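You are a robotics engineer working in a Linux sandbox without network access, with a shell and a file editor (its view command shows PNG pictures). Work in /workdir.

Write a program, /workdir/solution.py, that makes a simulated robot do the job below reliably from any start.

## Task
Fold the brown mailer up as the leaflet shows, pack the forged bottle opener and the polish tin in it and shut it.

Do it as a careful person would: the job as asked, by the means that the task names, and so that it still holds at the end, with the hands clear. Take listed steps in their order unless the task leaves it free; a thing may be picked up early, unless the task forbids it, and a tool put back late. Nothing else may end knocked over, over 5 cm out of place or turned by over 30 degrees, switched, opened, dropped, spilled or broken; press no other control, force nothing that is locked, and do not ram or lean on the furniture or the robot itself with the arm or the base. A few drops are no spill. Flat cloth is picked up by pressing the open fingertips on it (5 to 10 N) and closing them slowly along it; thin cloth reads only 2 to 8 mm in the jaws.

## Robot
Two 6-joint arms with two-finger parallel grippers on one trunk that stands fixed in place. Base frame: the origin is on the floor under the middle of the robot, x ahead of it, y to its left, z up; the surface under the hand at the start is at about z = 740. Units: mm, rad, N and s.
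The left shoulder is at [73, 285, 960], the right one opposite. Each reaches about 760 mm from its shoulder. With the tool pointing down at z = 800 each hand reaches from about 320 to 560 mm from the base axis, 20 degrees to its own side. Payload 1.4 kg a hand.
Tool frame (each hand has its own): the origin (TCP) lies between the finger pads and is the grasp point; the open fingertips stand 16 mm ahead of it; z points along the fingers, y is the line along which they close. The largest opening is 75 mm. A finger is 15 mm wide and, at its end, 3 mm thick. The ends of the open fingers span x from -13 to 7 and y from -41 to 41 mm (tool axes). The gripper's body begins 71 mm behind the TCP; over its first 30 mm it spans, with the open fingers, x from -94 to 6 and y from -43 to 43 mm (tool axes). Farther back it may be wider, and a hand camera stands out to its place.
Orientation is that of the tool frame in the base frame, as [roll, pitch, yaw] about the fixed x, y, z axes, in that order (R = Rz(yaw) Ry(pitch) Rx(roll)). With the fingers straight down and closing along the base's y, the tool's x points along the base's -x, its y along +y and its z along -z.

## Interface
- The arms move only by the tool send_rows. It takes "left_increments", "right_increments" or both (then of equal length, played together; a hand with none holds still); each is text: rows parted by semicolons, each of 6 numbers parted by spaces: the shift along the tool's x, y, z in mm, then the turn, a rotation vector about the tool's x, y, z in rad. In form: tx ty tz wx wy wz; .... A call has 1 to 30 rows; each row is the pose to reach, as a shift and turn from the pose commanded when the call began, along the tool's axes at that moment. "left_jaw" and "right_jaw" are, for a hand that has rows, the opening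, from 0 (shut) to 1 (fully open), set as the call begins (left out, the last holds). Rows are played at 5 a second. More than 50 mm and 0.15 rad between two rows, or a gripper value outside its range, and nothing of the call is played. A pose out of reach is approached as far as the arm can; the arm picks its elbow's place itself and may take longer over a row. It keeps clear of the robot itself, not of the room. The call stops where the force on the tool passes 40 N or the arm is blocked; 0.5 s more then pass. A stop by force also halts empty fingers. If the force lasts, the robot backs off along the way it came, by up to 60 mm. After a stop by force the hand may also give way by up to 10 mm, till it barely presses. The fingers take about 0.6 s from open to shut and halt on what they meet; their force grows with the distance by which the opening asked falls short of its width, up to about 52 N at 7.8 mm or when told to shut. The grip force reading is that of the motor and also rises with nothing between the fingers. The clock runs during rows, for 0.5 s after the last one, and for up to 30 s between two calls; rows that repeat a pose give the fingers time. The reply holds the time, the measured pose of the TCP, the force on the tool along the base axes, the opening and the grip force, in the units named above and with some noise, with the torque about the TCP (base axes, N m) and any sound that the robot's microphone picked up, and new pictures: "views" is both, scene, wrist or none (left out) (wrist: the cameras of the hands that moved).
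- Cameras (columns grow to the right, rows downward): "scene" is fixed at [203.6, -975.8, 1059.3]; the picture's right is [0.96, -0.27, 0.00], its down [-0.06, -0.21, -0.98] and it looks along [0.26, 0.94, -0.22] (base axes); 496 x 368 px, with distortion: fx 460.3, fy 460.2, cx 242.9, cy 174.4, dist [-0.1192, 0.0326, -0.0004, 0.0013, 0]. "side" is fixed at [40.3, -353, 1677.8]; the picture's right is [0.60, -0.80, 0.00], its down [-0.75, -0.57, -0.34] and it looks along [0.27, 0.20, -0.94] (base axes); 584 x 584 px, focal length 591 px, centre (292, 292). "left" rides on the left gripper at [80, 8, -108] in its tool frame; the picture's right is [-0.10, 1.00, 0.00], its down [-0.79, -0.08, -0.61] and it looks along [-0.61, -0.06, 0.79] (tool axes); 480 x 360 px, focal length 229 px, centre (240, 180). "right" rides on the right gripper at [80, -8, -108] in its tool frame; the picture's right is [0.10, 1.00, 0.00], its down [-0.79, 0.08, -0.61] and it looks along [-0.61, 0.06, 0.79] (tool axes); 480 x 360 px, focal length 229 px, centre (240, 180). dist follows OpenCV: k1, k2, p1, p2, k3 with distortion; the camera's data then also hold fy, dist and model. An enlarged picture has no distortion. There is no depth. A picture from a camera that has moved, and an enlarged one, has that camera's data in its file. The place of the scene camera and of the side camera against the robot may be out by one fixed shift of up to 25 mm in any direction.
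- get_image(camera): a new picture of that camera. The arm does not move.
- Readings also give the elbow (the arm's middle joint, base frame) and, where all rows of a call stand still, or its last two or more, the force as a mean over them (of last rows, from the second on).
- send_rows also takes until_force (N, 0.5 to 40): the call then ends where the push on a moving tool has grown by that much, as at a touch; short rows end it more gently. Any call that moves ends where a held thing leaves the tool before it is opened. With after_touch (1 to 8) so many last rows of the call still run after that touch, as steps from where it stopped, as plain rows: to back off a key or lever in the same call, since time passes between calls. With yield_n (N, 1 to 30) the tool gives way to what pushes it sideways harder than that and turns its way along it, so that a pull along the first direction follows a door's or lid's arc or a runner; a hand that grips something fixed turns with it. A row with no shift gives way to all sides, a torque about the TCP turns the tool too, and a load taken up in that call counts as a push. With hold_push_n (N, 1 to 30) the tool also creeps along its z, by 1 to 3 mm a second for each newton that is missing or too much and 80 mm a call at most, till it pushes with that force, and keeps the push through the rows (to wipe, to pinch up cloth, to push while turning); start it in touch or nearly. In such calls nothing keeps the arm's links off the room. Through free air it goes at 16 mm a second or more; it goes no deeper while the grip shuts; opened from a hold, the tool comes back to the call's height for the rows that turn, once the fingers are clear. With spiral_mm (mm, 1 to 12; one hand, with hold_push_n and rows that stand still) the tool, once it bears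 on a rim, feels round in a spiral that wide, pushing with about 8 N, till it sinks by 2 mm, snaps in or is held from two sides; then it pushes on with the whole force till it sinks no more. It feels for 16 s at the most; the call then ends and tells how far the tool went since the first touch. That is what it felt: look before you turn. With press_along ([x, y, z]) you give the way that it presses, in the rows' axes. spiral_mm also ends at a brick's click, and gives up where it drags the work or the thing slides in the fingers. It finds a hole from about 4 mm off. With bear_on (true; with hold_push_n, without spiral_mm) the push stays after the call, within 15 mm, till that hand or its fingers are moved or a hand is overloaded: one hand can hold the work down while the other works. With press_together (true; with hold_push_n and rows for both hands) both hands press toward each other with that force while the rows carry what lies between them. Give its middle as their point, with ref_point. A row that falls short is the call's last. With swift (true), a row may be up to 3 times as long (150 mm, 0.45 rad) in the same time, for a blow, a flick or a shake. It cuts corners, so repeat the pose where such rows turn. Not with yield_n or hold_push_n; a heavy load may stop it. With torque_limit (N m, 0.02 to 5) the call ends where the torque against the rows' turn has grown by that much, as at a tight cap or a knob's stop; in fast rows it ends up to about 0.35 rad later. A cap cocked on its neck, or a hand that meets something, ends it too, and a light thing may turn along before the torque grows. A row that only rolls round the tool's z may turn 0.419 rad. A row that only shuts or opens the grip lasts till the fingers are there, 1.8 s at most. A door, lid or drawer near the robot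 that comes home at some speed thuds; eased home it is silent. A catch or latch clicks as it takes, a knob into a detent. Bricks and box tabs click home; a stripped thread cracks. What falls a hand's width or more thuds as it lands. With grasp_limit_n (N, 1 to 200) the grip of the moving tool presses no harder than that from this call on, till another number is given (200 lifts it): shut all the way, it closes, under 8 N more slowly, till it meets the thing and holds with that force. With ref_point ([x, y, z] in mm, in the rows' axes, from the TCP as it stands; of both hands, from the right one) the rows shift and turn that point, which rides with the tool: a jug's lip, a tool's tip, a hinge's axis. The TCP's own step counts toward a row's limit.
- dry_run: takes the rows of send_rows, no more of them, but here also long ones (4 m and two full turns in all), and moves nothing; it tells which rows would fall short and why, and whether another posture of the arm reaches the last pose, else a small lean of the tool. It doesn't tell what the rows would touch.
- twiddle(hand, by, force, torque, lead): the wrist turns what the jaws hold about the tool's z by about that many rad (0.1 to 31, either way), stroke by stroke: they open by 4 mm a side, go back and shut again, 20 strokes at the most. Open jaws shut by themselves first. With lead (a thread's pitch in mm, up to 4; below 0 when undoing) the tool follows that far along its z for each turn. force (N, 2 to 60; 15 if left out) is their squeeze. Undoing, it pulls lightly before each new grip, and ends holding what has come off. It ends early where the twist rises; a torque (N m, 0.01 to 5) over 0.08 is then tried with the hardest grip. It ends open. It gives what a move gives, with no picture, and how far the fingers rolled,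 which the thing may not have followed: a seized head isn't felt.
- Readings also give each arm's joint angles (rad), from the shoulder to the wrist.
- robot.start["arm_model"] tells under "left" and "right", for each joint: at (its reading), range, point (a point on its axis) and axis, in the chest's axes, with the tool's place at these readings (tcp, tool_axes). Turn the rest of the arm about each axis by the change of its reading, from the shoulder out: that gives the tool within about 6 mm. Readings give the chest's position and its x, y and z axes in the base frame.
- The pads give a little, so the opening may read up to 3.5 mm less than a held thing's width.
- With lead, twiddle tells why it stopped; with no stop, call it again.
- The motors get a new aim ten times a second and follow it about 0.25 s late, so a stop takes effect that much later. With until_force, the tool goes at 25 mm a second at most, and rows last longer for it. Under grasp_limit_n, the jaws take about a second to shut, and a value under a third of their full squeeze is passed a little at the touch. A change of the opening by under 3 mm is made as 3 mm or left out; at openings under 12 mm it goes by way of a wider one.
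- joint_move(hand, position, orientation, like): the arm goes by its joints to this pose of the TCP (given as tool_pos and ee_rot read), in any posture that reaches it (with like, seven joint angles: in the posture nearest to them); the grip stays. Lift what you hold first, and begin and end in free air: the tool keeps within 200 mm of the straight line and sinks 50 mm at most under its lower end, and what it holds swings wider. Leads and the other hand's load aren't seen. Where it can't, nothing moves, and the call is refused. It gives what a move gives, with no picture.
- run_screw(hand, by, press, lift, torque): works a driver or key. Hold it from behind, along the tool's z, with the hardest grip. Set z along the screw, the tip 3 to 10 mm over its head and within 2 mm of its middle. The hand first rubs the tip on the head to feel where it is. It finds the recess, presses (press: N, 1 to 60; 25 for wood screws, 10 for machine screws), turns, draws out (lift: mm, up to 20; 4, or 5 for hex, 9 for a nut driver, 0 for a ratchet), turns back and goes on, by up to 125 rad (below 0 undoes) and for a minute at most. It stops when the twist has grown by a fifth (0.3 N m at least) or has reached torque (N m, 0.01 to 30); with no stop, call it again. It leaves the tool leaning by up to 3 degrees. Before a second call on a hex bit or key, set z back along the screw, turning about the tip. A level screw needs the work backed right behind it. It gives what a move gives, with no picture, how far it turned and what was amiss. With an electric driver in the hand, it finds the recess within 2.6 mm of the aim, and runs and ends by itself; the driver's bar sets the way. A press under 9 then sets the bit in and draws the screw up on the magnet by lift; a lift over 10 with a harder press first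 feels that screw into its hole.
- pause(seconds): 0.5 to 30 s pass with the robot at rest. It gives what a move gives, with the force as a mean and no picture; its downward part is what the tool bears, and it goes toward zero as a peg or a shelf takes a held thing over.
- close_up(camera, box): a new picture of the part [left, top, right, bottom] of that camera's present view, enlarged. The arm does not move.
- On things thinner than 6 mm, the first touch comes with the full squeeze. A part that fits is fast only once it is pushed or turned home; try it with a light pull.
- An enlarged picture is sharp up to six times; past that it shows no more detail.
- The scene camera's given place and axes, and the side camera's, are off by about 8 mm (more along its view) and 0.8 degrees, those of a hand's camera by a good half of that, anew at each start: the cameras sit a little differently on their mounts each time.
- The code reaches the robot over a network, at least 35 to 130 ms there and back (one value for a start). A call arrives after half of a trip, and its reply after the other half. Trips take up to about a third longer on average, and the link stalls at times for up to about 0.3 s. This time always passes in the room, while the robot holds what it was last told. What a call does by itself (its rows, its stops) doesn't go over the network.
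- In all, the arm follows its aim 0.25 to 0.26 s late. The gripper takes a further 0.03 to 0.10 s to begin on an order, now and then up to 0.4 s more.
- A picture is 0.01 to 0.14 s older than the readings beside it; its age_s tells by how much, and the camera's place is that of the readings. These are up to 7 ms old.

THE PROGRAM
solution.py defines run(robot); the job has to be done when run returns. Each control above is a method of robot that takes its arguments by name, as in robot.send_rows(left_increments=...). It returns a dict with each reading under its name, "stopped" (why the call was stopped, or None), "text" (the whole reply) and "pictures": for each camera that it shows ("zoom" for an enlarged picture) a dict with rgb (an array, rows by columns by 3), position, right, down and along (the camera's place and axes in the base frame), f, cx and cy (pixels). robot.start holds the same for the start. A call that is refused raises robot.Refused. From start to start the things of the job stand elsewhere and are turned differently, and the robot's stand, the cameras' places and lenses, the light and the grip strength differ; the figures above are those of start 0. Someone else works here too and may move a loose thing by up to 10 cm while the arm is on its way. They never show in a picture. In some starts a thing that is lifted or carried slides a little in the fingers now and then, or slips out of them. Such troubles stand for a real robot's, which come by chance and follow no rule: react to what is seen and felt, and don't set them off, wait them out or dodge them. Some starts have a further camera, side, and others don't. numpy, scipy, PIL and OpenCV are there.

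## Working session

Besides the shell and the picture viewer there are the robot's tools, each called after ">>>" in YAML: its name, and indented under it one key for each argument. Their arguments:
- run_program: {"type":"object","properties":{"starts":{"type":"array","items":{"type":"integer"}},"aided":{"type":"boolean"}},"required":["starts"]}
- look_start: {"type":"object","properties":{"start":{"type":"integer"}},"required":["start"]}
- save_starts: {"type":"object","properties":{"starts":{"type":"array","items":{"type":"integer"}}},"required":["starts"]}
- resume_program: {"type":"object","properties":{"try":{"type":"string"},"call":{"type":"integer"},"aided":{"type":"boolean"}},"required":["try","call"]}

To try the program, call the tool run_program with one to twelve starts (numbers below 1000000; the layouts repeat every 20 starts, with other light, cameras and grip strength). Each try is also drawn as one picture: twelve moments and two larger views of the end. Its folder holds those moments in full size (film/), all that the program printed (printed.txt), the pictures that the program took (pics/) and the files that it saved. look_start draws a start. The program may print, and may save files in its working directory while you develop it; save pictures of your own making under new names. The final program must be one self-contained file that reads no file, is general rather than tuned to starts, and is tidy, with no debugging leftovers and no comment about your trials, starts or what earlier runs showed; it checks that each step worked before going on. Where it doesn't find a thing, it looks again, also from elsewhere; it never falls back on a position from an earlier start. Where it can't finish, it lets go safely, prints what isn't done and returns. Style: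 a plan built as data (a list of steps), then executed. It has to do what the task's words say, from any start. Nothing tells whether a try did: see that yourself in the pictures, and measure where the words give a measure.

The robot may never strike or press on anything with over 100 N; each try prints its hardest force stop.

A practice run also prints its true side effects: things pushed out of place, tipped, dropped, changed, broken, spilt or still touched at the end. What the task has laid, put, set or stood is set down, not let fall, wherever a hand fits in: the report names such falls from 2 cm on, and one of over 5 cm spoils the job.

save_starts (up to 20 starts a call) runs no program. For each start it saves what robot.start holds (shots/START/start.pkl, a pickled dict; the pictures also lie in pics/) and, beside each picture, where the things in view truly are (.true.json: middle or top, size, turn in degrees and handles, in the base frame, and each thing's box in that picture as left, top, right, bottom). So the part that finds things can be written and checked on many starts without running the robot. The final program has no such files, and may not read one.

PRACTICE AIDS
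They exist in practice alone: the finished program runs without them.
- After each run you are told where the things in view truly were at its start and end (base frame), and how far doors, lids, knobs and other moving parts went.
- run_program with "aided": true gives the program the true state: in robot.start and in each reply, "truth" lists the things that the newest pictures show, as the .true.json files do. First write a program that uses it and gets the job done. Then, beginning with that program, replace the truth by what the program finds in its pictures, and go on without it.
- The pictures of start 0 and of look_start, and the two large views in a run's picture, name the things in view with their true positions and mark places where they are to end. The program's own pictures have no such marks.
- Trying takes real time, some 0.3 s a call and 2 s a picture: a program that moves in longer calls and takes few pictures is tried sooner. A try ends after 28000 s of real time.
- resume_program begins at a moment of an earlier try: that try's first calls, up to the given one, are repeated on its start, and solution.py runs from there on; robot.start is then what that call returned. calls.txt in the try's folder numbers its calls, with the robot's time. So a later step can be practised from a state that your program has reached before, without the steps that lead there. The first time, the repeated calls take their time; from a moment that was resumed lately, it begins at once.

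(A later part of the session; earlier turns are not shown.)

```bash
cd /workdir && cat src/d_rig.py src/e_goals.py src/g_job.py src/h_xplan.py
```

```text
# ---------------------------------------------------------------- the robot

class Arm:
    """One arm: what it reads, what it was told, and how the true arm differs from its readings."""

    SAG = np.array([0, 0.03, 0.13, 0.4, 0.6, 0.6])
    STIFFNESS = np.array([240, 280, 240, 20, 15, 13.0])
    # Expected sizes: camera mount (6), joint offsets in degrees (6), further sag in degrees per N m (6), foot (6).
    SPREAD = np.array([5, 5, 5, 1.5, 1.5, 1.5, 1, 1, 1, 4, 2, 2, 0.01, 0.03, 0.05, 0.12, 0.3, 0.5, 12, 12, 8, 3, 3, 0.1])

    def __init__(self, hand):
        self.hand = hand
        self.errors, self.calibrated = np.zeros(24), False
        self.q = self.read = self.told = self.aim = self.width = self.force = None
        self.load, self.rests, self.trim = NO_PUSH, 0, np.zeros(3)

    def let_be(self):
        """After a stop, the command is about what the arm reads."""
        self.told, self.aim, self.load, self.rests = self.read, self.q, NO_PUSH, 0

    def hang_free(self):
        """In free air the arm is where it was told but for friction, which keeps the record of its command true."""
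        self.rests, self.trim = min(self.rests + 1, 12), np.zeros(3)
        self.told = between(self.told, self.read, 1 / self.rests)
        self.aim = ik(self.hand, self.told, self.q)[0]

    def update(self, reply):
        h = self.hand
        self.read = pose(Rotation.from_euler('xyz', reply[h + '_ee_rot']).as_matrix(), reply[h + '_tool_pos'])
        self.q = np.delete(reply[h + '_joint angles'], 2)
        self.width = reply[h + '_width']
        self.force = np.array(reply.get(h + '_mean force', reply[h + '_contact_force']))

    def bend(self, torques, errors):
        return np.radians(errors[6:12] + (self.SAG + errors[12:18]) * torques)

    def foot(self, errors):
        at = shift(60, 300 * SIDE[self.hand], 920)
        return at @ nudge(errors[18:]) @ inv(at)

    def tool(self, q=None, errors=None, torques=None):
        """True pose of the tool at these readings."""
        q = self.q if q is None else q
        errors = self.errors if errors is None else errors
        torques = gravity_torques(self.hand, q) if torques is None else torques
        return self.foot(errors) @ fk(self.hand, q + self.bend(torques, errors))

    def camera(self, q=None, errors=None, torques=None):
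        errors = self.errors if errors is None else errors
        return self.tool(q, errors, torques) @ camera_mount(self.hand) @ nudge(errors[:6])

    def joints_for(self, T, near=None):
        """The readings at which the tool truly is at T, or None."""
        near = self.q if near is None else near
        true, short = ik(self.hand, inv(self.foot(self.errors)) @ T, near, limited=False)
        q = true - self.bend(gravity_torques(self.hand, true), self.errors)
        return q if short < 0.3 and joint_room(q) > 0.015 else None

    def levers(self, q):
        """Joint torques in N m for each newton at the fingertips."""
        frames, axes, points = chain(self.hand, q)
        return np.cross(axes, apply(frames[-1] @ TOOL_ZERO, (0, 0, TIP)) - points) / 1000

    def straining(self, q, load):
        """The command under which the soft arm stays at q while its fingertips push with this force."""
        return q + (1 / self.STIFFNESS + np.radians(self.SAG)) * (self.levers(q) @ load)

    def strain(self):
        return self.STIFFNESS * (ik(self.hand, self.told, self.q)[0] - self.q)

    def push(self):
        """The force with which the fingertips push, from how far the joints trail their command."""
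        weights = np.array([0.2, 0.2, 0.2, 1, 1, 1])
        return np.linalg.lstsq(self.levers(self.q) * weights[:, None], self.strain() * weights, rcond=None)[0]

    def fingertip(self):
        torques = gravity_torques(self.hand, self.q) - self.levers(self.q) @ self.push()
        return apply(self.tool(torques=torques), (0, 0, TIP))

    def lag(self):
        """How far the fingertips are from their goal."""
        return apply(self.tool(self.aim), (0, 0, TIP)) - self.fingertip()


class Rig:
    """Moves the two arms by true poses and takes pictures."""

    def __init__(self, robot):
        self.robot = robot
        self.arms = {hand: Arm(hand) for hand in HANDS}
        self.clicks = 0
        self.take(robot.start)
        for arm in self.arms.values():
            arm.let_be()

    def take(self, reply):
        self.reply = reply
        self.clicks += reply['text'].count('click')
        for arm in self.arms.values():
            arm.update(reply)
        return reply

    def views(self):
        """The hand cameras' pictures of the last reply."""
        pictures = self.reply.get('pictures') or {}
        return [View(self.arms[h], pictures[h]) for h in HANDS if h in pictures]

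    def wait(self, seconds):
        self.take(self.robot.pause(seconds=seconds))

    def still_jaws(self, *hands):
        """Waits till these hands' fingers have come to rest."""
        for _ in range(6):
            before = [self.arms[hand].width for hand in hands]
            self.wait(0.5)
            if np.allclose(before, [self.arms[hand].width for hand in hands], atol=0.6):
                return

    def line(self, hand, goals, step=25.0, turn=6.0):
        """Rows that take the tool on straight lines through these goals: true poses, or poses with a push."""
        arm = self.arms[hand]
        q, load = arm.aim, arm.load
        rows, last = [], arm.tool(q)
        for goal in goals:
            T, push = goal if isinstance(goal, tuple) else (goal, NO_PUSH)
            T = shift(*arm.trim) @ T
            move = inv(last) @ T
            change = np.linalg.norm(push - load)
            far, angle = np.linalg.norm(move[:3, 3]), np.degrees(np.linalg.norm(logr(move[:3, :3])))
            n = max(1, int(0.99 + max(far / step, angle / turn, change / 5, (angle + change) / 8, (far + 5 * change) / 46)))
            for s in np.arange(1, n + 1) / n:
                q = arm.joints_for(between(last, T, s), q)
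                if q is None:
                    raise Failed(f'the {hand} hand does not reach {T[:3, 3].round()}')
                rows.append((q, load + (push - load) * s))
            last, load = T, push
        return rows

    def swing(self, hand, goals):
        """Rows that take the arm through these postures."""
        rows, last = [], self.arms[hand].aim
        for q in goals:
            fine = [fk(hand, last + (q - last) * s) for s in np.linspace(0, 1, 9)]
            moves = [inv(a) @ b for a, b in zip(fine, fine[1:])]
            n = int(8 * max(max(np.linalg.norm(m[:3, 3]) / 36, np.linalg.norm(logr(m[:3, :3])) / 0.12) for m in moves)) + 1
            rows += [(last + (q - last) * (i + 1) / n, np.zeros(3)) for i in range(n)]
            last = q
        return rows

    def play(self, rows, jaws=None, rest=1, look=False, **options):
        """Plays rows for one hand or both."""
        n = max(map(len, rows.values())) + rest
        rows = {h: r + r[-1:] * (n - len(r)) for h, r in rows.items()}
        slips = 0
        while n > 0:
            call, loaded = dict(options), {h: (a.aim, a.load) for h, a in self.arms.items() if a.load.any()}
            for hand in rows:
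                arm, part = self.arms[hand], rows[hand][:30]
                poses = [fk(hand, arm.straining(*row)) for row in part]
                call[hand + '_increments'] = '; '.join(
                    '%.3f %.3f %.3f %.5f %.5f %.5f' % (*T[:3, 3], *logr(T[:3, :3])) for T in inv(arm.told) @ poses)
                if jaws and hand in jaws:
                    call[hand + '_jaw'] = min(1.0, jaws[hand] / 75)
                arm.told, (arm.aim, arm.load) = poses[-1], part[-1]
            if look and n <= 30:
                call['views'] = 'wrist'
            reply = self.take(self.robot.send_rows(**call))
            trouble = reply['stopped'] or re.search('.*out of reach.*', reply['text'])
            if not trouble:
                rows, n = {h: r[30:] for h, r in rows.items()}, n - 30
                continue
            for hand, arm in self.arms.items():
                if hand in rows or reply['stopped']:
                    arm.let_be()
            slips += 1
            if 'left the tool' not in str(trouble) or slips > 2:
                raise Failed(reply['stopped'] or trouble[0])
            # Card that springs off the fingers ends the call and unloads both arms: load them again and go on.
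            done = int(re.search(r'row (\d+)', trouble)[1]) - 1
            rows = {h: r[done:] for h, r in {**{h: [row] * n for h, row in loaded.items()}, **rows}.items()}
            rows = {h: [(r[0][0], r[0][1] * s) for s in (0.25, 0.5, 0.75)] + r for h, r in rows.items()}
            n += 3 - done

    def move(self, goals, jaws=None, step=25.0, turn=6.0, **options):
        self.play({h: self.line(h, g, step, turn) for h, g in goals.items()}, jaws, **options)

    def fly(self, goals, jaws=None, **options):
        """Moves by the joints, through free air."""
        postures = {h: self.arms[h].joints_for(T) for h, T in goals.items()}
        for hand, q in postures.items():
            if q is None:
                raise Failed(f'the {hand} hand does not reach {goals[hand][:3, 3].round()}')
        self.play({h: self.swing(h, [q]) for h, q in postures.items()}, jaws, **options)
        for hand in goals:
            self.arms[hand].hang_free()

    def bear(self, goals, *newtons, axes=UP):
        """Presses down at these poses, harder and harder, and feels where the fingertips have come to bear."""
        for force in newtons:
            self.move({h: [(T, -force * UP)] for h, T in goals.items()}, step=6, rest=2)
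            self.feel(*goals, axes=axes)

    def feel(self, *hands, axes=UP):
        """Till the next flight, goals shift to where the fingertips are, along these axes."""
        for hand in hands:
            self.arms[hand].trim = self.arms[hand].trim - self.arms[hand].lag() * axes


class Calibration:
    """Finds each arm's errors from its camera's views of the flat blank."""

    def __init__(self, arms):
        self.arms = arms
        self.places = []
        self.sightings = []

    def add(self, view, camera, weight):
        self.sightings.append((view.hand, view.q, gravity_torques(view.hand, view.q), len(self.places) - 1,
                               inv(camera), weight))

    def misfits(self, hand, errors, places):
        arm, blanks = self.arms[hand], [inv(on_table(*p)) for p in places]
        return [weight @ twist(seen @ blanks[k] @ arm.camera(q, errors, torques))
                for h, q, torques, k, seen, weight in self.sightings if h == hand]

    def solve(self):
        """Gauss-Newton steps on both arms' errors and the blank's places; views that fit badly count less."""
        for _ in range(4):
            x = np.r_[self.arms['left'].errors, self.arms['right'].errors, np.ravel(self.places)]
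            spread = np.r_[Arm.SPREAD, Arm.SPREAD, np.full(len(x) - 48, 1e3)]
            A, b = [np.diag(1 / spread)], [np.r_[-x[:48] / spread[:48], np.zeros(len(x) - 48)]]
            for i, hand in enumerate(HANDS):
                def misfit(y):
                    return np.ravel(self.misfits(hand, y[24 * i:24 * i + 24], y[48:].reshape(-1, 3)))
                r = misfit(x)
                J = np.zeros((len(r), len(x)))
                for k in [*range(24 * i, 24 * i + 24), *range(48, len(x))]:
                    J[:, k] = (misfit(x + 0.01 * np.eye(len(x))[k]) - r) / 0.01
                size = np.linalg.norm(r.reshape(-1, 6), axis=1)
                trust = np.repeat(1 / np.sqrt(1 + (size / max(6, 2 * np.median(np.r_[size, 0]))) ** 2), 6)
                A.append(J * trust[:, None])
                b.append(-r * trust)
            x += np.linalg.lstsq(np.vstack(A), np.concatenate(b), rcond=None)[0]
            self.arms['left'].errors, self.arms['right'].errors = x[:24], x[24:48]
            self.places = list(x[48:].reshape(-1, 3))


# ---------------------------------------------------------------- goals for the fingers
# A goal is a tool pose and the force with which the fingertips push there, both in the mailer's frame.
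# Goals are written for work on the left side and are mirrored for the right.

MIRROR_U, MIRROR_Y = np.diag([-1.0, 1, 1, 1]), np.diag([1.0, -1, 1, 1])


def pointing(along, camera):
    """Tool axes with the fingers along one direction and the camera toward another."""
    z = unit(along)
    x = unit(camera - z * (z @ camera))
    return np.array([x, np.cross(z, x), z]).T


def lean(du, dv, camera):
    """The wrist leans by du degrees toward +u and dv toward +v; the camera stands at that bearing from +u."""
    return pointing((-np.tan(np.radians(du)), -np.tan(np.radians(dv)), -1), np.array([cosd(camera), sind(camera), 0]))


def slant(tilt, toward, camera):
    """The wrist leans by tilt degrees toward one bearing; the camera stands at another."""
    return pointing(-rz(toward) @ (sind(tilt), 0, cosd(tilt)), np.array([cosd(camera), sind(camera), 0]))


def at(R, place, push=NO_PUSH, aside=0.0):
    """The middle between the fingertips, or a point that far aside of it along the jaws, at this place."""
    return pose(R, np.asarray(place, float) - R @ (0, aside, TIP)), np.asarray(push, float)


def tip(R, place, push=NO_PUSH, width=0.0, aside=0.0):
    """Like at, but the height is that of the fingers' lowest corner."""
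    low = 6.7 * abs(R[2, 0]) + (width / 2 + 2.4) * abs(R[2, 1]) + aside * R[2, 1]
    return at(R, np.asarray(place, float) + low * UP, push, aside)


def moved(goal, by):
    return shift(*by) @ goal[0], NO_PUSH


def backed(goal, distance):
    return goal[0] @ shift(z=-distance), NO_PUSH


def outward(deg):
    """Direction of a left side flap that has been raised by this angle."""
    return np.array([-cosd(deg), 0, sind(deg)])


def side_flap(outer, rim, inner, r, v=0.0, off=0.0):
    """A point r along the left inner wall and off its middle plane, toward the face that lay on the table."""
    total = outer + rim + inner
    return ((-FLOOR_U, v, CARD / 2) + WALL_H * outward(outer) + (INNER_U - RIM_U) * outward(outer + rim)
            + r * outward(total) + off * outward(total - 90))


class Hold:
    """Shut fingers that press the card onto the table."""

    def __init__(self, R, u, v, newtons=20, w=CARD):
        self.R, self.u, self.v, self.w, self.newtons = R, u, v, w, newtons

    def over(self, height):
        return tip(self.R, (self.u, self.v, self.w + height))

    def clear(self):
        return moved(backed(self.over(15), 70), (0, 0, 25))

    def on(self, against=NO_PUSH, newtons=None):
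        return self.over(0)[0], -np.asarray(against) * (1, 1, 0) - (newtons or self.newtons) * UP


# ---------------------------------------------------------------- the work

VIEWPOINTS = [at(lean(-35, -5, 205), (-228, -55, 205)), at(lean(-20, -25, 235), (-165, -110, 230)),
              at(lean(-25, 0, 190), (-250, 0, 225))]


class Job:
    """What is known of the mailer, and the moves that all steps share."""

    def __init__(self, robot):
        self.rig = Rig(robot)
        self.arms = self.rig.arms
        self.calibration = Calibration(self.arms)
        self.box = self.home = self.tray = self.front = self.carrying = None
        self.angles = dict.fromkeys(HINGES, 0.0)
        self.locked, self.done, self.things = set(), set(), {}
        self.tries, self.attempt, self.at = Counter(), 0, 0

    def frame(self, side, box=None):
        box = self.box if box is None else box
        return box if side == 'left' else box @ MIRROR_U

    def goal(self, side, goal, box=None):
        frame = self.frame(side, box)
        return frame @ goal[0] @ (np.eye(4) if side == 'left' else MIRROR_Y), frame[:3, :3] @ goal[1]

    def reaches(self, side, goal, hand=None):
        return self.arms[hand or side].joints_for(self.goal(side, goal)[0]) is not None

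    def move(self, side, *work, hold=(), jaw=None, **options):
        """Straight moves of this side's hand and, with hold, of the other one."""
        goals = {h: [self.goal(side, g) for g in gs] for h, gs in ((side, work), (OTHER[side], hold)) if gs}
        self.rig.move(goals, None if jaw is None else {next(iter(goals)): jaw}, **options)

    def move_both(self, *goals, jaw=None, **options):
        self.rig.move({h: [self.goal(h, g) for g in goals] for h in HANDS},
                      None if jaw is None else dict.fromkeys(HANDS, jaw), **options)

    def slide(self, side, place, goals, **options):
        """Moves through these goals while the mailer, held by this hand, slides to a new place."""
        boxes = [between(self.box, place, (i + 1) / len(goals)) for i in range(len(goals))]
        self.rig.move({side: [self.goal(side, goal, box) for goal, box in zip(goals, boxes)]}, **options)
        self.box = place

    def check_pinch(self, *hands):
        self.rig.still_jaws(*hands)
        for hand in hands:
            if not 0.9 < self.arms[hand].width < 6:
                raise Failed(f'the {hand} hand has missed the card')

    def fly(self, side, goal, jaw=0, hand=None):
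        self.rig.fly({hand or side: self.goal(side, goal)[0]}, {hand or side: jaw}, rest=0, grasp_limit_n=200)

    def fly_both(self, goal, jaw=0):
        self.rig.fly({h: self.goal(h, goal)[0] for h in HANDS}, dict.fromkeys(HANDS, jaw), rest=0, grasp_limit_n=200)

    def stand_by(self, *hands, viewpoint=VIEWPOINTS[0], **options):
        x, y, _ = place_of(self.box)
        near = on_table(np.clip(x, 300, 420), np.clip(y, -80, 80), -90)
        self.rig.fly({h: self.goal(h, viewpoint, near)[0] for h in hands}, dict.fromkeys(hands, 75), **options)

    def guesses(self, loose):
        """The folds to expect. Till a side is rolled, the mailer may also have tipped onto its back wall."""
        upright = {**self.angles, 'floor': 0.0}
        if self.locked or not ('back' in loose or upright['back'] > 10):
            return [upright]
        return [upright] + [{**upright, 'floor': back, 'back': back} for back in (44, 31, 18)]

    def look(self, loose=()):
        """Finds the mailer's place and folds anew; the named hinges may have turned far."""
        views, best = [], None
        for viewpoint in VIEWPOINTS:
            self.stand_by(*HANDS, viewpoint=viewpoint, rest=2, look=True, grasp_limit_n=200)
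            views = views[-2:] + self.rig.views()
            cameras = [self.arms[view.hand].camera(view.q) for view in views]
            for far, angles in product((False, True), self.guesses(loose)):
                seen = Sighting(views, cameras, self.box, angles, self.locked).fit(loose, far)
                best = seen if best is None or seen.share > best.share else best
                if best.share > 0.62:
                    break
            if best.share > 0.7:
                break
        if best.share < 0.5:
            raise Failed('the mailer is not to be seen')
        self.box, self.angles = best.box, best.angles
        for name, lies in self.things.items():
            for found in (T for view, camera in zip(views, cameras) for T in find_ware(name, view, camera)):
                if name not in self.done and 25 < np.linalg.norm(found[:2, 3] - lies[:2, 3]) < 130:
                    say('  moved', name, place_of(lies), place_of(found))
                    self.things[name] = found
        return best

    def let_go(self):
        """Sets down what is carried, eases off, opens the jaws a little and draws both hands back and up."""
        def attempt(hand, goal, jaw=None, **options):
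            try:
                self.rig.move({hand: [goal(self.arms[hand].tool())]}, jaw and {hand: jaw}, step=12, rest=3, **options)
            except (Failed, self.rig.robot.Refused):
                return False
            return True

        if self.carrying:
            attempt(self.carrying, lambda T: shift(z=TABLE_Z + 4 - apply(T, (0, 0, TIP))[2]) @ T, until_force=10)
            self.carrying = None
        for hand, arm in self.arms.items():
            arm.trim = np.zeros(3)
            attempt(hand, lambda T: T)
            attempt(hand, lambda T: T, min(75, arm.width + 10), grasp_limit_n=200)
        for hand in sorted(HANDS, key=lambda h: -self.arms[h].tool()[2, 3]):
            if self.arms[hand].tool()[2, 3] < TABLE_Z + 200:
                attempt(hand, lambda T: T @ shift(z=-35))
                attempt(hand, lambda T: shift(y=25 * SIDE[hand], z=50) @ T) or attempt(hand, lambda T: shift(y=50 * SIDE[hand]) @ T)

    def press(self, side, hold, hand=None):
        """Bears down on a spot, with the other side's hand unless one is named."""
        hand = hand or OTHER[side]
        self.fly(side, hold.clear(), hand=hand)
        self.rig.move({hand: [self.goal(side, hold.over(8))]}, rest=0)
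        self.rig.bear({hand: self.goal(side, hold.over(0))[0]}, 5, 12, axes=(0.7, 0.7, 1))
        self.rig.move({hand: [self.goal(side, hold.on())]})

    def unpress(self, side, hold):
        self.move(side, hold=[hold.on(newtons=3), hold.over(0), hold.over(15), hold.clear()], rest=0)

    def felt(self, side, hand=None):
        """Where the fingertips are and how they push, as for the left side."""
        arm, back = self.arms[hand or side], np.linalg.inv(self.frame(side))
        return apply(back, arm.fingertip()), back[:3, :3] @ arm.push()

    def lift_edge(self, side, hold, edge, radius, push, top):
        """Raises a flat flap: one open finger presses on its edge and rubs it up to the top angle."""
        edge, toward, R, width = np.array([*edge, 0.0]), np.array([1.0, 0, 0]), lean(-9, 0, 270), 30
        aside = -np.sign(R[:, 1] @ toward) * width / 2

        def finger(ahead, height, forward=0.0, down=0.0):
            return tip(R, edge + ahead * toward + height * UP, forward * toward - down * UP, width, aside)

        def arc(deg, forward):
            return finger(radius * (1 - cosd(deg)), radius * sind(deg), forward)

        braced = [hold.on(0.4 * push * toward)]
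        self.fly(side, finger(-6, 70), width)
        for _ in range(4):
            self.move(side, finger(-6, 20), rest=0)
            self.move(side, finger(-5, 5), finger(-5, 0, 0, 2), step=12, rest=2)
            self.move(side, finger(0.5, 0, 3, 1), finger(0.5, 0, 4, 5), finger(0.5, -1, push, 5),
                      hold=braced, step=3, rest=2)
            self.move(side, finger(0.5, 2, push), finger(1, 7, push), arc(16, push), arc(26, push),
                      hold=braced, step=6)
            if self.felt(side)[1] @ toward > push / 2:
                break
            self.move(side, finger(-10, 35), hold=[hold.on()], rest=0)
        else:
            raise Failed('the finger keeps slipping off the edge')
        self.move(side, arc((26 + top) / 2, push), arc(top, 0.8 * push), hold=[hold.on()], step=6, rest=2)
        self.move(side, arc(top, 0), finger(-8, radius * sind(top)), finger(-10, 80), step=12, rest=0)


# ---------------------------------------------------------------- the plan

# A step is tried until it is done, each time after the steps that it needs. A look follows, for which the hinges
# name the folds that the step may have changed.
Step = namedtuple('Step', 'name action args done needs hinges tries', defaults=[(), None, 4])


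def folded(*hinges, least):
    return lambda job: sum(job.angles[name] for name in hinges) >= least


def build_plan():
    plan = [Step('find the blank', calibrate, (), lambda job: len(job.calibration.places) > 0)]
    found = [Step(f'find the {name}', locate, (name,), lambda job, n=name: n in job.things or n in job.done, tries=8)
             for name in WARES]
    aside = [Step(f'put the {name} aside', park, (name,), lambda job, n=name: is_parked(job, n), [step], tries=8)
             for name, step in zip(WARES, found)]
    ready = [*found, *aside, Step('draw the mailer to its working place', bring_home, (), is_home, aside, (), 16)]

    def add(name, action, args, done, hinges, needs=()):
        plan.append(Step(name, action, args, done, [*ready, *needs], hinges))
        return plan[-1]

    add('learn the arms at the working place', calibrate, (), lambda job: len(job.calibration.places) > 1, None)
    for side in HANDS:
        flap = (side + ' rim', side + ' inner')
        lift = add(f'lift the {side} side flap', lift_side_flap, (side,), folded(*flap, least=13), flap)
        add(f'crease the {side} rim', crease_rim, (side,),
            lambda job, f=flap: f[0] in job.done and folded(*f, least=27)(job), flap, [lift])
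    for side in HANDS:
        ear = (side + ' back ear',)
        lift = add(f'lift the {side} back ear', lift_back_ear, (side,), folded(*ear, least=13), ear)
        add(f'fold the {side} back ear', crease_back_ear, (side,), folded(*ear, least=82), ear, [lift])
    ready.append(add('raise the back wall', raise_back, (),
                     lambda job: job.angles['back'] - job.angles['floor'] > 30, ('back',)))
    add('raise the front wall', crease_front, (), folded('front', least=74), ('front', 'back'))
    for side in HANDS:
        ear = (side + ' front ear',)
        add(f'fold the {side} front ear', crease_front_ear, (side,), folded(*ear, least=76), ear)
    for side, action in zip(HANDS, (roll_first_side, roll_second_side)):
        wall = ('back', side + ' outer', side + ' rim', side + ' inner')
        rolled = add(f'roll the {side} wall in', action, (), folded(wall[1], least=70), wall)
        add(f'press the {side} wall home', seat, (side,),
            lambda job, s=side: s + ' wall' in job.done and s + ' outer' in job.locked, wall, [rolled])
    for name in WARES:
        add(f'pack the {name}', pack, (name,), lambda job, n=name: n in job.done, ())
    for side in HANDS:
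        wing = side + ' wing'
        add(f'fold the {side} wing', crease_wing, (side,), folded(wing, least=85), (wing, 'lid', 'tuck'))
    add('tuck the lid in', shut, (), folded('lid', least=81), ('lid', 'tuck'))
    return plan


def carry_out(job, step):
    while not step.done(job):
        need = next((need for need in step.needs if not need.done(job)), None)
        if need:
            carry_out(job, need)
            continue
        job.attempt = job.tries[step.name]
        job.tries[step.name] += 1
        if job.attempt >= step.tries:
            raise Failed(f'could not {step.name}')
        job.begin(step)
        try:
            step.action(job, *step.args)
        except (Failed, job.rig.robot.Refused) as trouble:
            job.trouble(step, trouble)
            job.let_go()
        if step.hinges is not None:
            job.look(step.hinges)
        job.end(step)
    del job.tries[step.name]


def execute(job, plan):
    for step in plan[job.at:]:
        carry_out(job, step)
        job.at += 1
```

```bash
cd /workdir && cat src/h_asurvey.py src/h_awares.py dev/h.py dev/all.py mk.sh res2.sh all.sh rl.sh
```

```text
# ---------------------------------------------------------------- looking round
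# Poses of the left hand as x, y, height over the table, and its turn inward, pitch and roll.

BLANK_SURVEY = [(300, 230, 280, 35, 5, 0), (380, 230, 240, 80, 0, 0), (400, 260, 280, 30, 15, 0), (270, 200, 260, 70, -10, 0)]
WARE_SURVEY = [(290, 300, 260, 0, 0, 0), (430, 290, 260, 0, 15, 0), (290, 300, 250, 0, -22, 0),
               (360, 400, 270, -25, 10, 0), (380, 180, 270, 0, 10, 0), (330, 330, 270, 70, 0, 0)]
CLOSE_SURVEY = [(0, 150, 130, 60, 0, 0), (40, 130, 110, 110, 10, -10), (0, 140, 100, 20, -5, 30),
                (20, 140, 120, 0, 25, 0), (-20, 170, 90, 65, -18, 20), (-40, 150, 110, -30, 10, 20),
                (20, 130, 120, 70, 30, -25), (0, 130, 90, 45, 0, 0)]


def views_from(job, place, hands=HANDS, middle=(0, 0)):
    x, y, height, turn, pitch, roll = place
    poses = {h: pose(rz(-SIDE[h] * turn) @ ry(-pitch) @ rx(-SIDE[h] * roll) @ DOWN,
                     (middle[0] + x, middle[1] + SIDE[h] * y, TABLE_Z + height)) for h in hands}
    poses = {h: T for h, T in poses.items() if job.arms[h].joints_for(T) is not None}
    if not poses:
        return []
    job.rig.fly(poses, dict.fromkeys(poses, 75), rest=2, look=True)
    return job.rig.views()


def find_blank(job):
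    """Finds the flat blank, and from where it lies the room that the table offers."""
    for place in BLANK_SURVEY:
        found = []
        for view in views_from(job, place):
            camera = job.arms[view.hand].camera(view.q)
            box, score = search_blank(view, camera)
            fit = box is not None and fit_camera(view, inv(box) @ camera, 30)
            if fit:
                found.append((score, box, view, fit))
        if len(found) == 2 and abs(wrap(place_of(found[0][1])[2] - place_of(found[1][1])[2])) < 15:
            break
    else:
        raise Failed('the blank is not to be seen')
    job.box = between(found[0][1], found[1][1], 0.5)
    return [(view, fit) for _, _, view, fit in found]


def calibrate(job):
    """Learns both arms' errors from close views of the blank, which must lie still meanwhile."""
    calibration = job.calibration
    before = len(calibration.sightings), len(calibration.places), {h: a.errors for h, a in job.arms.items()}
    first = find_blank(job)
    calibration.places.append(place_of(job.box))
    for view, fit in first:
        calibration.add(view, *fit)
    middle = apply(job.box, (0, 40, 0))
    for place in CLOSE_SURVEY[:8 if before[1] else 5]:
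        calibration.solve()
        for view in views_from(job, place, middle=(np.clip(middle[0], 300, 430), 0.7 * middle[1])):
            fit = fit_camera(view, inv(on_table(*calibration.places[-1])) @ job.arms[view.hand].camera(view.q), 20)
            if fit:
                calibration.add(view, *fit)
    calibration.solve()
    job.box = on_table(*calibration.places[-1])
    for arm in job.arms.values():
        arm.calibrated = True
    if not before[1]:
        reach = apply(job.box, FLAT_POINTS)[:, 0]
        job.front = reach.min()
        job.home = on_table(np.clip(reach.max() - 240, 288, 305), 0, -90)
        job.tray = on_table(np.clip(reach.max() - 255, 390, 410), 0, -90)
    then = job.box
    job.look()
    if np.abs(twist(inv(then) @ job.box)).max() > 6:
        del calibration.sightings[before[0]:], calibration.places[before[1]:]
        for hand, errors in before[2].items():
            job.arms[hand].errors = errors
        raise Failed('the blank has moved meanwhile')


# ---------------------------------------------------------------- the wares

Ware = namedtuple('Ware', 'hand width newtons half_length R place')
WARES = {'opener': Ware('right', 18, 200, 50, lean(10, -15, 0), (0, 22)),
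         'tin': Ware('left', 49, 30, 0, lean(0, -20, 270), (0, -19))}
LOW_CARRY, HIGH_CARRY = 20, 70
HAND_BODY = np.vstack(gripper_parts(0)[4:])
GRIP_LEANS = [(0, 0), (15, 0), (-15, 0), (0, 14), (0, -14), (15, 14), (15, -14), (28, 0), (-24, 0), (28, 14), (28, -14),
              (38, 0), (0, 20), (0, -20), (0, 25), (0, -25), (25, 25), (25, -25), (43, 0), (47, 0)]
OVER_TRAY = at(lean(0, -12, 180), (-25, -10, 150))
PARKING = [(x, y) for y in (375, 430, 330) for x in (390, 450, 330, 270)]


def locate(job, name):
    """Looks for a ware in the tray, and then on the table from one place after another."""
    hand = WARES[name].hand
    if job.locked:
        job.rig.fly({hand: job.goal(hand, OVER_TRAY)[0]}, {hand: 75}, rest=2, look=True, grasp_limit_n=200)
        inside_tray = in_tray(name, job.rig.views()[0], job.arms[hand].camera(), job.box)
        job.stand_by(hand, rest=0)
        if inside_tray:
            job.done.add(name)
            return
    for place in WARE_SURVEY:
        for view in views_from(job, place, [hand]):
            found = find_ware(name, view, job.arms[hand].camera(view.q))
            if found:
                job.things[name] = min(found, key=lambda T: np.linalg.norm(T[:2, 3] - job.box[:2, 3]))
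                return
    raise Failed(f'the {name} is not to be seen')


def grip_at(R, place, height=0.0, width=20):
    return tip(R, (place[0], place[1], TABLE_Z + 1.5 + height), NO_PUSH, width)


def hover(R, place):
    """Where the hand's camera sees the whole of a ware that it is about to take."""
    T = grip_at(R, place)[0] @ shift(x=15, z=-65)
    return shift(z=max(35, TABLE_Z + 135 - apply(T, (80, 0, -108))[2])) @ T


def off_plate(T):
    """Whether a hand at this pose keeps clear of the robot's own plate."""
    points = apply(T, HAND_BODY)
    return np.hypot(np.maximum(points[:, 0] - 160, 0), np.maximum(points[:, 2] - 856, 0)).min() > 25


def can_pose(arm, T):
    return off_plate(T) and apply(T, HAND_BODY)[:, 2].min() > TABLE_Z + 9 and arm.joints_for(T) is not None


def can_take(arm, R, place):
    return all(can_pose(arm, T) for T in (grip_at(R, place)[0], grip_at(R, place, 35)[0], hover(R, place)))


def bearing_of(R):
    return np.degrees(np.arctan2(R[1, 0], R[0, 0]))


def grips(job, name, lies, R):
    """The ways in which a hand that leans like R, turned about the upright, can take a ware: the easiest first."""
    arm, (x, y, yaw) = job.arms[WARES[name].hand], place_of(lies)
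    bearings = (yaw, yaw + 180) if name == 'opener' else range(0, 360, 20)
    found = [turned for turned in (rz(bearing - bearing_of(R)) @ R for bearing in bearings)
             if can_take(arm, turned, (x, y))]
    return sorted(found, key=lambda turned: abs(arm.joints_for(grip_at(turned, (x, y))[0])[5]))


def route(arm, R, start, R_end, end):
    """A low way from one grip to another on which the hand only turns about the upright, or None."""
    short, s = wrap(bearing_of(R_end) - bearing_of(R)), np.linspace(0, 1, 13)
    early, late = np.minimum(2 * s, 1), np.maximum(2 * s - 1, 0)
    for turn in (short, short - 360 * np.sign(short)):
        for gone, turned in ((s, s), (early, late), (late, early)):
            way = [grip_at(rz(turn * t) @ R, start[:2] + g * (end[:2] - start[:2]), LOW_CARRY) for g, t in zip(gone, turned)]
            if all(can_pose(arm, T) for T, _ in way):
                return way
    return None


def packing_way(job, name, lies):
    """The grip and the low way by which a ware gets beside the tray, or None."""
    ware, box = WARES[name], job.box if job.locked else job.tray
    R_end, beside = box[:3, :3] @ ware.R, apply(box, (-205 * SIDE[ware.hand], -15, 0))
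    ways = ((R, route(job.arms[ware.hand], R, lies[:3, 3], R_end, beside)) for R in grips(job, name, lies, R_end))
    return next((way for way in ways if way[1]), None)


def room_from(name, lies, points):
    along, across, _ = apply(inv(lies), points).T
    return np.hypot(np.maximum(np.abs(along) - WARES[name].half_length, 0), across).min()


def in_the_way(job, name, lies, room=45):
    """Whether a ware that lies there is in the way of the blank or the fingers."""
    start, way = place_of(job.box @ shift(*MIDDLE)), way_home(job)
    work = [on_table(x, 0, -90) for x in np.linspace(job.home[0, 3], job.tray[0, 3], 5)]
    swept = [on_table(*(start + way * (s, s, t))) @ shift(*-MIDDLE)
             for s in np.linspace(0, 1, 7) for t in np.linspace(0, 1, 2 + int(abs(way[2]) / 8))]
    fingers = [(u, v, 0) for u in (-255, 255) for v in (-40, 0, 40)]
    points = np.vstack([apply(box, FLAT_POINTS[::3]) for box in work + swept] + [apply(box, fingers) for box in work])
    return room_from(name, lies, points) < room


def parking_way(job, name, lies):
    """The grip and the low way by which a ware gets to a free place from which it can be packed, or part of the way."""
    ware, (x, y, yaw) = WARES[name], place_of(lies)
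    arm = job.arms[ware.hand]
    takes = [R for along, across in GRIP_LEANS for R in grips(job, name, lies, lean(along, across, 0))][:8]
    spots = [np.array([px, py * SIDE[ware.hand]]) for px, py in PARKING if px > job.front + 80]
    places = [on_table(*spot, yaw + turn) for spot in spots for turn in (0, 40, -40, 80, -80)]
    free = (place for room in (62, 48) for place in places if np.abs(twist(inv(lies) @ place)).max() > 25
            and not in_the_way(job, name, place, room) and packing_way(job, name, place))
    nearer = (on_table(*((x, y) + 90 * unit(spot - (x, y))), yaw) for spot in spots)
    nearer = (place for place in nearer if room_from(name, place, apply(job.box, FLAT_POINTS)) > 35)
    for place in chained(free, nearer) if takes else ():
        for R in takes:
            R_end = place[:3, :3] @ lies[:3, :3].T @ R
            way = can_take(arm, R_end, place[:2, 3]) and route(arm, R, lies[:3, 3], R_end, place[:3, 3])
            if way:
                return R, way
    return None


def is_parked(job, name):
    lies = job.things.get(name)
    return name in job.done or lies is not None and not in_the_way(job, name, lies) and bool(packing_way(job, name, lies))


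def check_held(job, name):
    if abs(job.arms[WARES[name].hand].width - WARES[name].width) > 8:
        job.carrying = None
        raise Failed(f'the {name} is not in the hand')


def pick_up(job, name, plan_way):
    """Hovers over a ware till it is seen where it was thought to be, takes it and carries it along the planned way."""
    ware, rig = WARES[name], job.rig
    hand, opening = ware.hand, min(75, ware.width + 30)
    for _ in range(4):
        lies = job.things[name]
        planned = plan_way(job, name, lies)
        if not planned:
            raise Failed(f'the {name} cannot be taken where it lies')
        rig.fly({hand: hover(planned[0], lies[:2, 3])}, {hand: 75}, rest=2, look=True, grasp_limit_n=200)
        found = [T for T in find_ware(name, rig.views()[0], job.arms[hand].camera())
                 if np.linalg.norm(T[:2, 3] - lies[:2, 3]) < 150]
        if not found:
            locate(job, name)
            continue
        job.things[name] = found[0]
        turn = wrap(place_of(found[0])[2] - place_of(lies)[2], 180) if name == 'opener' else 0
        if np.linalg.norm(found[0][:2, 3] - lies[:2, 3]) < 20 and abs(turn) < 12:
            break
    else:
        raise Failed(f'the {name} is not where it was seen')
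    start, (R, way) = found[0][:2, 3], planned
    R = rz(turn) @ R if can_take(job.arms[hand], rz(turn) @ R, start) else R
    rig.move({hand: [grip_at(R, start, 35)]}, {hand: opening}, rest=0)
    rig.move({hand: [grip_at(R, start, 8, opening)]}, step=15, rest=0)
    rig.bear({hand: grip_at(R, start, -1.5, opening)[0]}, 5)
    rig.move({hand: [grip_at(R, start, 0, opening)]}, rest=0)
    for width in (ware.width + 19, ware.width + 9):
        rig.move({hand: [(grip_at(R, start, 0, width)[0], -UP)]}, {hand: width}, rest=2)
    rig.move({hand: [grip_at(R, start, 0, ware.width)]}, {hand: 0}, rest=6, grasp_limit_n=ware.newtons)
    rig.still_jaws(hand)
    job.note('gripped', pt=apply(inv(job.box), (*start, 750)), size=300)
    del job.things[name]
    check_held(job, name)
    job.carrying = hand
    rig.move({hand: [grip_at(R, start, LOW_CARRY)]}, step=10, rest=0)
    rig.move({hand: way[1:]}, rest=0)
    check_held(job, name)
    return way[-1][0][:3, :3]


def set_down(job, name, R, place, height):
    hand, rig = WARES[name].hand, job.rig
    width = WARES[name].width
    rig.move({hand: [grip_at(R, place, height + 12, width)]}, step=12, rest=0)
    rig.bear({hand: grip_at(R, place, height, width)[0]}, 3, 6)
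    rig.move({hand: [grip_at(R, place, height, width)]}, rest=0)
    job.note('set', pt=apply(inv(job.box), (*place[:2], 750)), size=300)
    check_held(job, name)
    job.carrying = None
    rig.move({hand: [grip_at(R, place, height + 1, width + 10)]}, {hand: width + 10}, rest=4, grasp_limit_n=200)
    rig.move({hand: [backed(grip_at(R, place, height), 35), shift(z=height) @ hover(R, place)]}, step=15, rest=0)


def park(job, name):
    """Puts a ware aside, out of the way of the folding."""
    arm = job.arms[WARES[name].hand]
    R = pick_up(job, name, parking_way)
    set_down(job, name, R, apply(arm.tool(arm.aim), (0, 0, TIP)), 0)


def pack(job, name):
    ware = WARES[name]
    R = pick_up(job, name, packing_way)
    beside, place = apply(job.box, (-205 * SIDE[ware.hand], -15, 0)), apply(job.box, (*ware.place, 0))
    job.rig.move({ware.hand: [grip_at(R, beside, HIGH_CARRY), grip_at(R, place, HIGH_CARRY)]}, rest=0)
    check_held(job, name)
    set_down(job, name, R, place, CARD)


import pickle, os, time
np.set_printoptions(suppress=True,precision=1,linewidth=170)
def say(*a):
    with open('say.txt','a') as f: print(*a,file=f)
class Spy:
    def __init__(s,robot): s._r=robot; s.start=robot.start; s.Refused=robot.Refused; s.log=[('start',{},robot.start,'')]; s.n=0; s.tag=''; s.truth={}; s.looks=[]
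    def __getattr__(s,name):
        f=getattr(s._r,name)
        def g(**k):
            s.n+=1
            r=f(**k); s.log.append((name,k,r,s.tag))
            if r.get('pictures'): s.truth.update(truths(r))
            if r.get('stopped') or 'out of reach' in r['text']: say('  !!',s.n,(r.get('stopped') or '')[:90],[x for x in r['text'].split('\n') if 'reach' in x])
            for x in r['text'].split('\n'):
                if 'heard' in x: say('  ~~',s.n,x)
            return r
        return g
    def save(s): pickle.dump(s.log,open('log.pkl','wb')); pickle.dump(s.looks,open('looks.pkl','wb'))
def plain(k):
    k=k.replace('brown mailer ','').replace('wall top','rim').replace(' wall','').replace('lid wing','wing').replace(' flap','')
    return {'brown mailer':'box','polish tin':'tin','forged bottle opener':'opener'}.get(k,k)
def truths(r):
    T={plain(t['name']):t for t in r.get('truth') or []}; m=T.get('box')
    def pitch(k):
        a=rz(-m['yaw'])@T[k]['axis']*(1 if 'left' in k else -1); return np.degrees(np.arctan2(a[2],a[1]))
    if m and m['tilt']<2:
        for h in HANDS:
            if 'front' not in T and h+' front ear' in T: T['front']={'now':-pitch(h+' front ear')}
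            if 'back' not in T and h+' back ear' in T: T['back']={'now':pitch(h+' back ear')}
        for h in HANDS:
            if 'lid' not in T and h+' wing' in T and 'back' in T: T['lid']={'now':wrap(pitch(h+' wing')-T['back']['now'])}
    return T
def truth_line(T):
    m=T.get('box')
    return (str([int(c) for c in m['centre']])+' %g %g | '%(m['yaw'],m['tilt']) if m else '')+', '.join('%s %.0f'%(k.replace('left ','L').replace('right ','R'),t['now']) for k,t in sorted(T.items()) if 'now' in t and abs(t['now'])>1.5)
PIV={'front':(0,-56.4),'back':(0,56.4),'left outer':(-98.2,0),'right outer':(98.2,0)}
def truth_place(T):
    m=T.get('box')
    if not m: return None
    P=[((0,0),m['centre'][:2])]+[(p,T[k]['pivot'][:2]) for k,p in PIV.items() if 'pivot' in T.get(k,'')]
    return least_squares(lambda x:np.r_[np.ravel([apply(on_table(*x),(*p,0))[:2]-q for p,q in P]),x[2]-m['yaw']],[*m['centre'][:2],m['yaw']]).x
def zoom(spy,cams,cam,pt,size):
    p=cams[cam]; d=np.array(pt,float)-p['position']; z=d@p['along']
    x=p['f']*(d@p['right'])/z+p['cx'];y=p['f']*(d@p['down'])/z+p['cy'];w=p['f']*size/z/2
    H,W=p['rgb'].shape[:2]
    return spy.close_up(camera=cam,box=[int(max(0,x-w)),int(max(0,y-w*H/W)),int(min(W,x+w)),int(min(H,y+w*H/W))])
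class Dev(Job):
    notes=False; side='left'; mock=False; label=''; off=None; stop=None; most=999; seen=None
    def note(s,tag,pt=(0,30,50),size=480,cam='scene'):
        if s.mock or not s.notes or (s.notes is not True and not any(n in s.label for n in s.notes)): return
        spy=s.rig.robot; spy.tag=s.label+' '+tag; r=zoom(spy,s.cams,cam,apply(s.box,pt),size)
        say('  ',tag,*['%s%s%s%.0f'%(h[0],s.felt('left',h)[0].round().astype(int),(-s.box[:3,:3].T@s.arms[h].force).round().astype(int),s.arms[h].width) for h in HANDS if s.felt('left',h)[0][2]<190],truth_line(truths(r)))
    def look(s,loose=()):
        if s.mock: return s.stand_by(*HANDS)
        spy=s.rig.robot; spy.tag=s.label+' look'; spy.truth={}; s.seen=None
        spy.looks.append((len(spy.log),s.box,dict(s.angles),set(s.locked),loose,{h:a.errors for h,a in s.arms.items()}))
        s.seen=Job.look(s,loose); return s.seen
    def begin(s,step):
        s.most-=1
        if s.most<0 or s.stop and s.stop in step.name: raise KeyboardInterrupt
        s.label=step.action.__name__+''.join(' '+str(x)[0] for x in step.args); s.rig.robot.tag=s.label; s.seen=None; s.t0=time.time()
    def trouble(s,step,e):
        import traceback; say('  TROUBLE',s.label,s.rig.robot.n,str(e)[:110],[f'{f.name}:{f.lineno}' for f in traceback.extract_tb(e.__traceback__)][1:-2]); s.note('failed')
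    def end(s,step):
        if s.mock: return
        spy=s.rig.robot; T=spy.truth; p=truth_place(T); out=[]
        if s.seen:
            if p is not None and s.off is None: s.off=s.box@inv(on_table(*p)); out+=['off',place_of(s.box)-p]
            out+=['%.2f'%s.seen.share,place_of(s.box).round()]
            if p is not None: out+=['err',place_of(s.box)-place_of(s.off@on_table(*p))]
            out+=['%s %.0f/%.0f'%(k.replace('left ','L').replace('right ','R'),s.angles[k],T[k]['now'] if k in T else np.nan) for k in HINGES if (k in (step.hinges or ()) and k not in s.locked) or (k in T and abs(T[k]['now']-s.angles[k])>6)]
        for k in step.args:
            if k in s.things and k in T: out+=[k,place_of(s.things[k]).round(),'true',T[k]['centre'],T[k]['yaw'],T[k]['tilt']]
        say('OK ' if step.done(s) else 'NOT',s.label,'#%d'%s.attempt,'n=%d'%spy.n,'t=%d'%s.rig.reply['t'],*out)
        d={k:v for k,v in vars(s).items() if k not in('rig','arms','calibration','mock','notes','seen','stop','most')}
        os.makedirs('cp',exist_ok=True); pickle.dump((spy.n,{h:vars(a) for h,a in s.arms.items()},d,s.calibration.places,s.calibration.sightings),open('cp/%d.pkl'%spy.n,'wb'))
    def load(s,run,n):
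        import glob
        n,arms,d,s.calibration.places,s.calibration.sightings=pickle.load(open(glob.glob('/workdir/runs/%s*/cp/%d.pkl'%(run,n))[-1],'rb')); spy=s.rig.robot
        vars(s).update(d); spy.n+=n
        for h,a in s.arms.items():
            for k in ('errors','told','aim','load','calibrated'): setattr(a,k,arms[h][k])
    def pick(s,names):
        import glob
        def off(x):
            run,n=x.split(':')[:2]; a=pickle.load(open(glob.glob('/workdir/runs/%s/cp/%s.pkl'%(run,n))[-1],'rb'))[1]
            return sum(np.abs(a[h]['q']-s.arms[h].q).sum() for h in HANDS)
        x=min(names,key=off); run,n,*step=x.split(':'); s.load(run,int(n)); say('resumed',x,'%.4f'%off(x))
        if step: s.at=next(i for i,p in enumerate(build_plan()) if step[0].replace('_',' ') in p.name)
def begin(robot):
    spy=Spy(robot)
    if 'left_joint angles' not in spy.start: spy.start=spy.pause(seconds=.5)
    job=Dev(spy); job.mock=hasattr(type(robot),'is_mock')
    job.cams={k:{**v,'rgb':v['rgb'][...,0]*0} for k,v in (robot.start.get('pictures') or {}).items() if k in('scene','side')}
    if job.mock: robot.job=job
    return job
def run(robot):
    job=begin(robot); t0=time.time()
    try: main(job); say('DONE')
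    except Failed as e: say('FAILED',e); job.let_go()
    except KeyboardInterrupt: say('STOPPED')
    finally: say('real %d s'%(time.time()-t0),truth_line(job.rig.robot.truth)); job.rig.robot.save()
def main(job):
    job.notes=['shut','roll']
    execute(job,build_plan())
#!/bin/bash
cd /workdir; cat src/[a-h]_*.py dev/h.py "$@" > solution.py; python3 -c "import ast;ast.parse(open('solution.py').read())"
#!/bin/bash
# res2.sh "RUN:N RUN:N ..." NOTES STOP most [extra]: picks the checkpoint whose arm readings match the resumed state
cd /workdir; cat > /tmp/r.py <<EOT
def main(job):
    job.pick('$1'.split()); job.notes=$2; job.stop=$3; job.most=${4:-99}
    ${5:-pass}
    execute(job,build_plan())
EOT
./mk.sh /tmp/r.py
#!/bin/bash
# brief digest of every try of a run
cd /workdir; for d in runs/${1}*; do echo "== $d"; grep -v "^   " $d/say.txt | grep -Ev "^OK .*#0 |heard: click" | sed -E 's/[LR]front ear (89|90), //g;s/[LR]back ear (89|90),? ?//g;s/[LR]outer (89|90), //g;s/[LR]inner 9[0-9], //g;s/[LR]rim (8[0-9]|9[0-3]),? ?//g;s/ err \[[^]]*\]//;s/hand out of reach, approached as far as the arm can//g;s/the force on the tool passed its limit at//;s/\(the readings are[^[]*//;s/ t=[0-9]+//;s/\. +/ /g;s/  +/ /g' | grep -v '^ !!' | awk '{k=$1$2$3; if($1=="NOT"&&k==last&&n++>1)next; if($1=="TROUBLE"){t=$2$3$5$6$7; if(t==lt&&m++>0)next; if(t!=lt)m=0; lt=t} if($1=="NOT"){if(k!=last)n=0;last=k} print}' | cut -c1-${2:-170}; tail -3 $d/printed.txt; done
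#!/bin/bash
cd /workdir; for d in runs/${1}*; do sed -E 's/[LR]front ear (89|90),? ?//g;s/[LR]back ear (89|90),? ?//g;s/ err \[[^]]*\]//;s/the force on the tool passed its limit at//;s/\(the readings are[^[]*//;s/\[ +/[/g;s/  +/ /g' $d/say.txt | sed -E "${2:-s/x/x/}" | cut -c1-220; tail -3 $d/printed.txt; done
```

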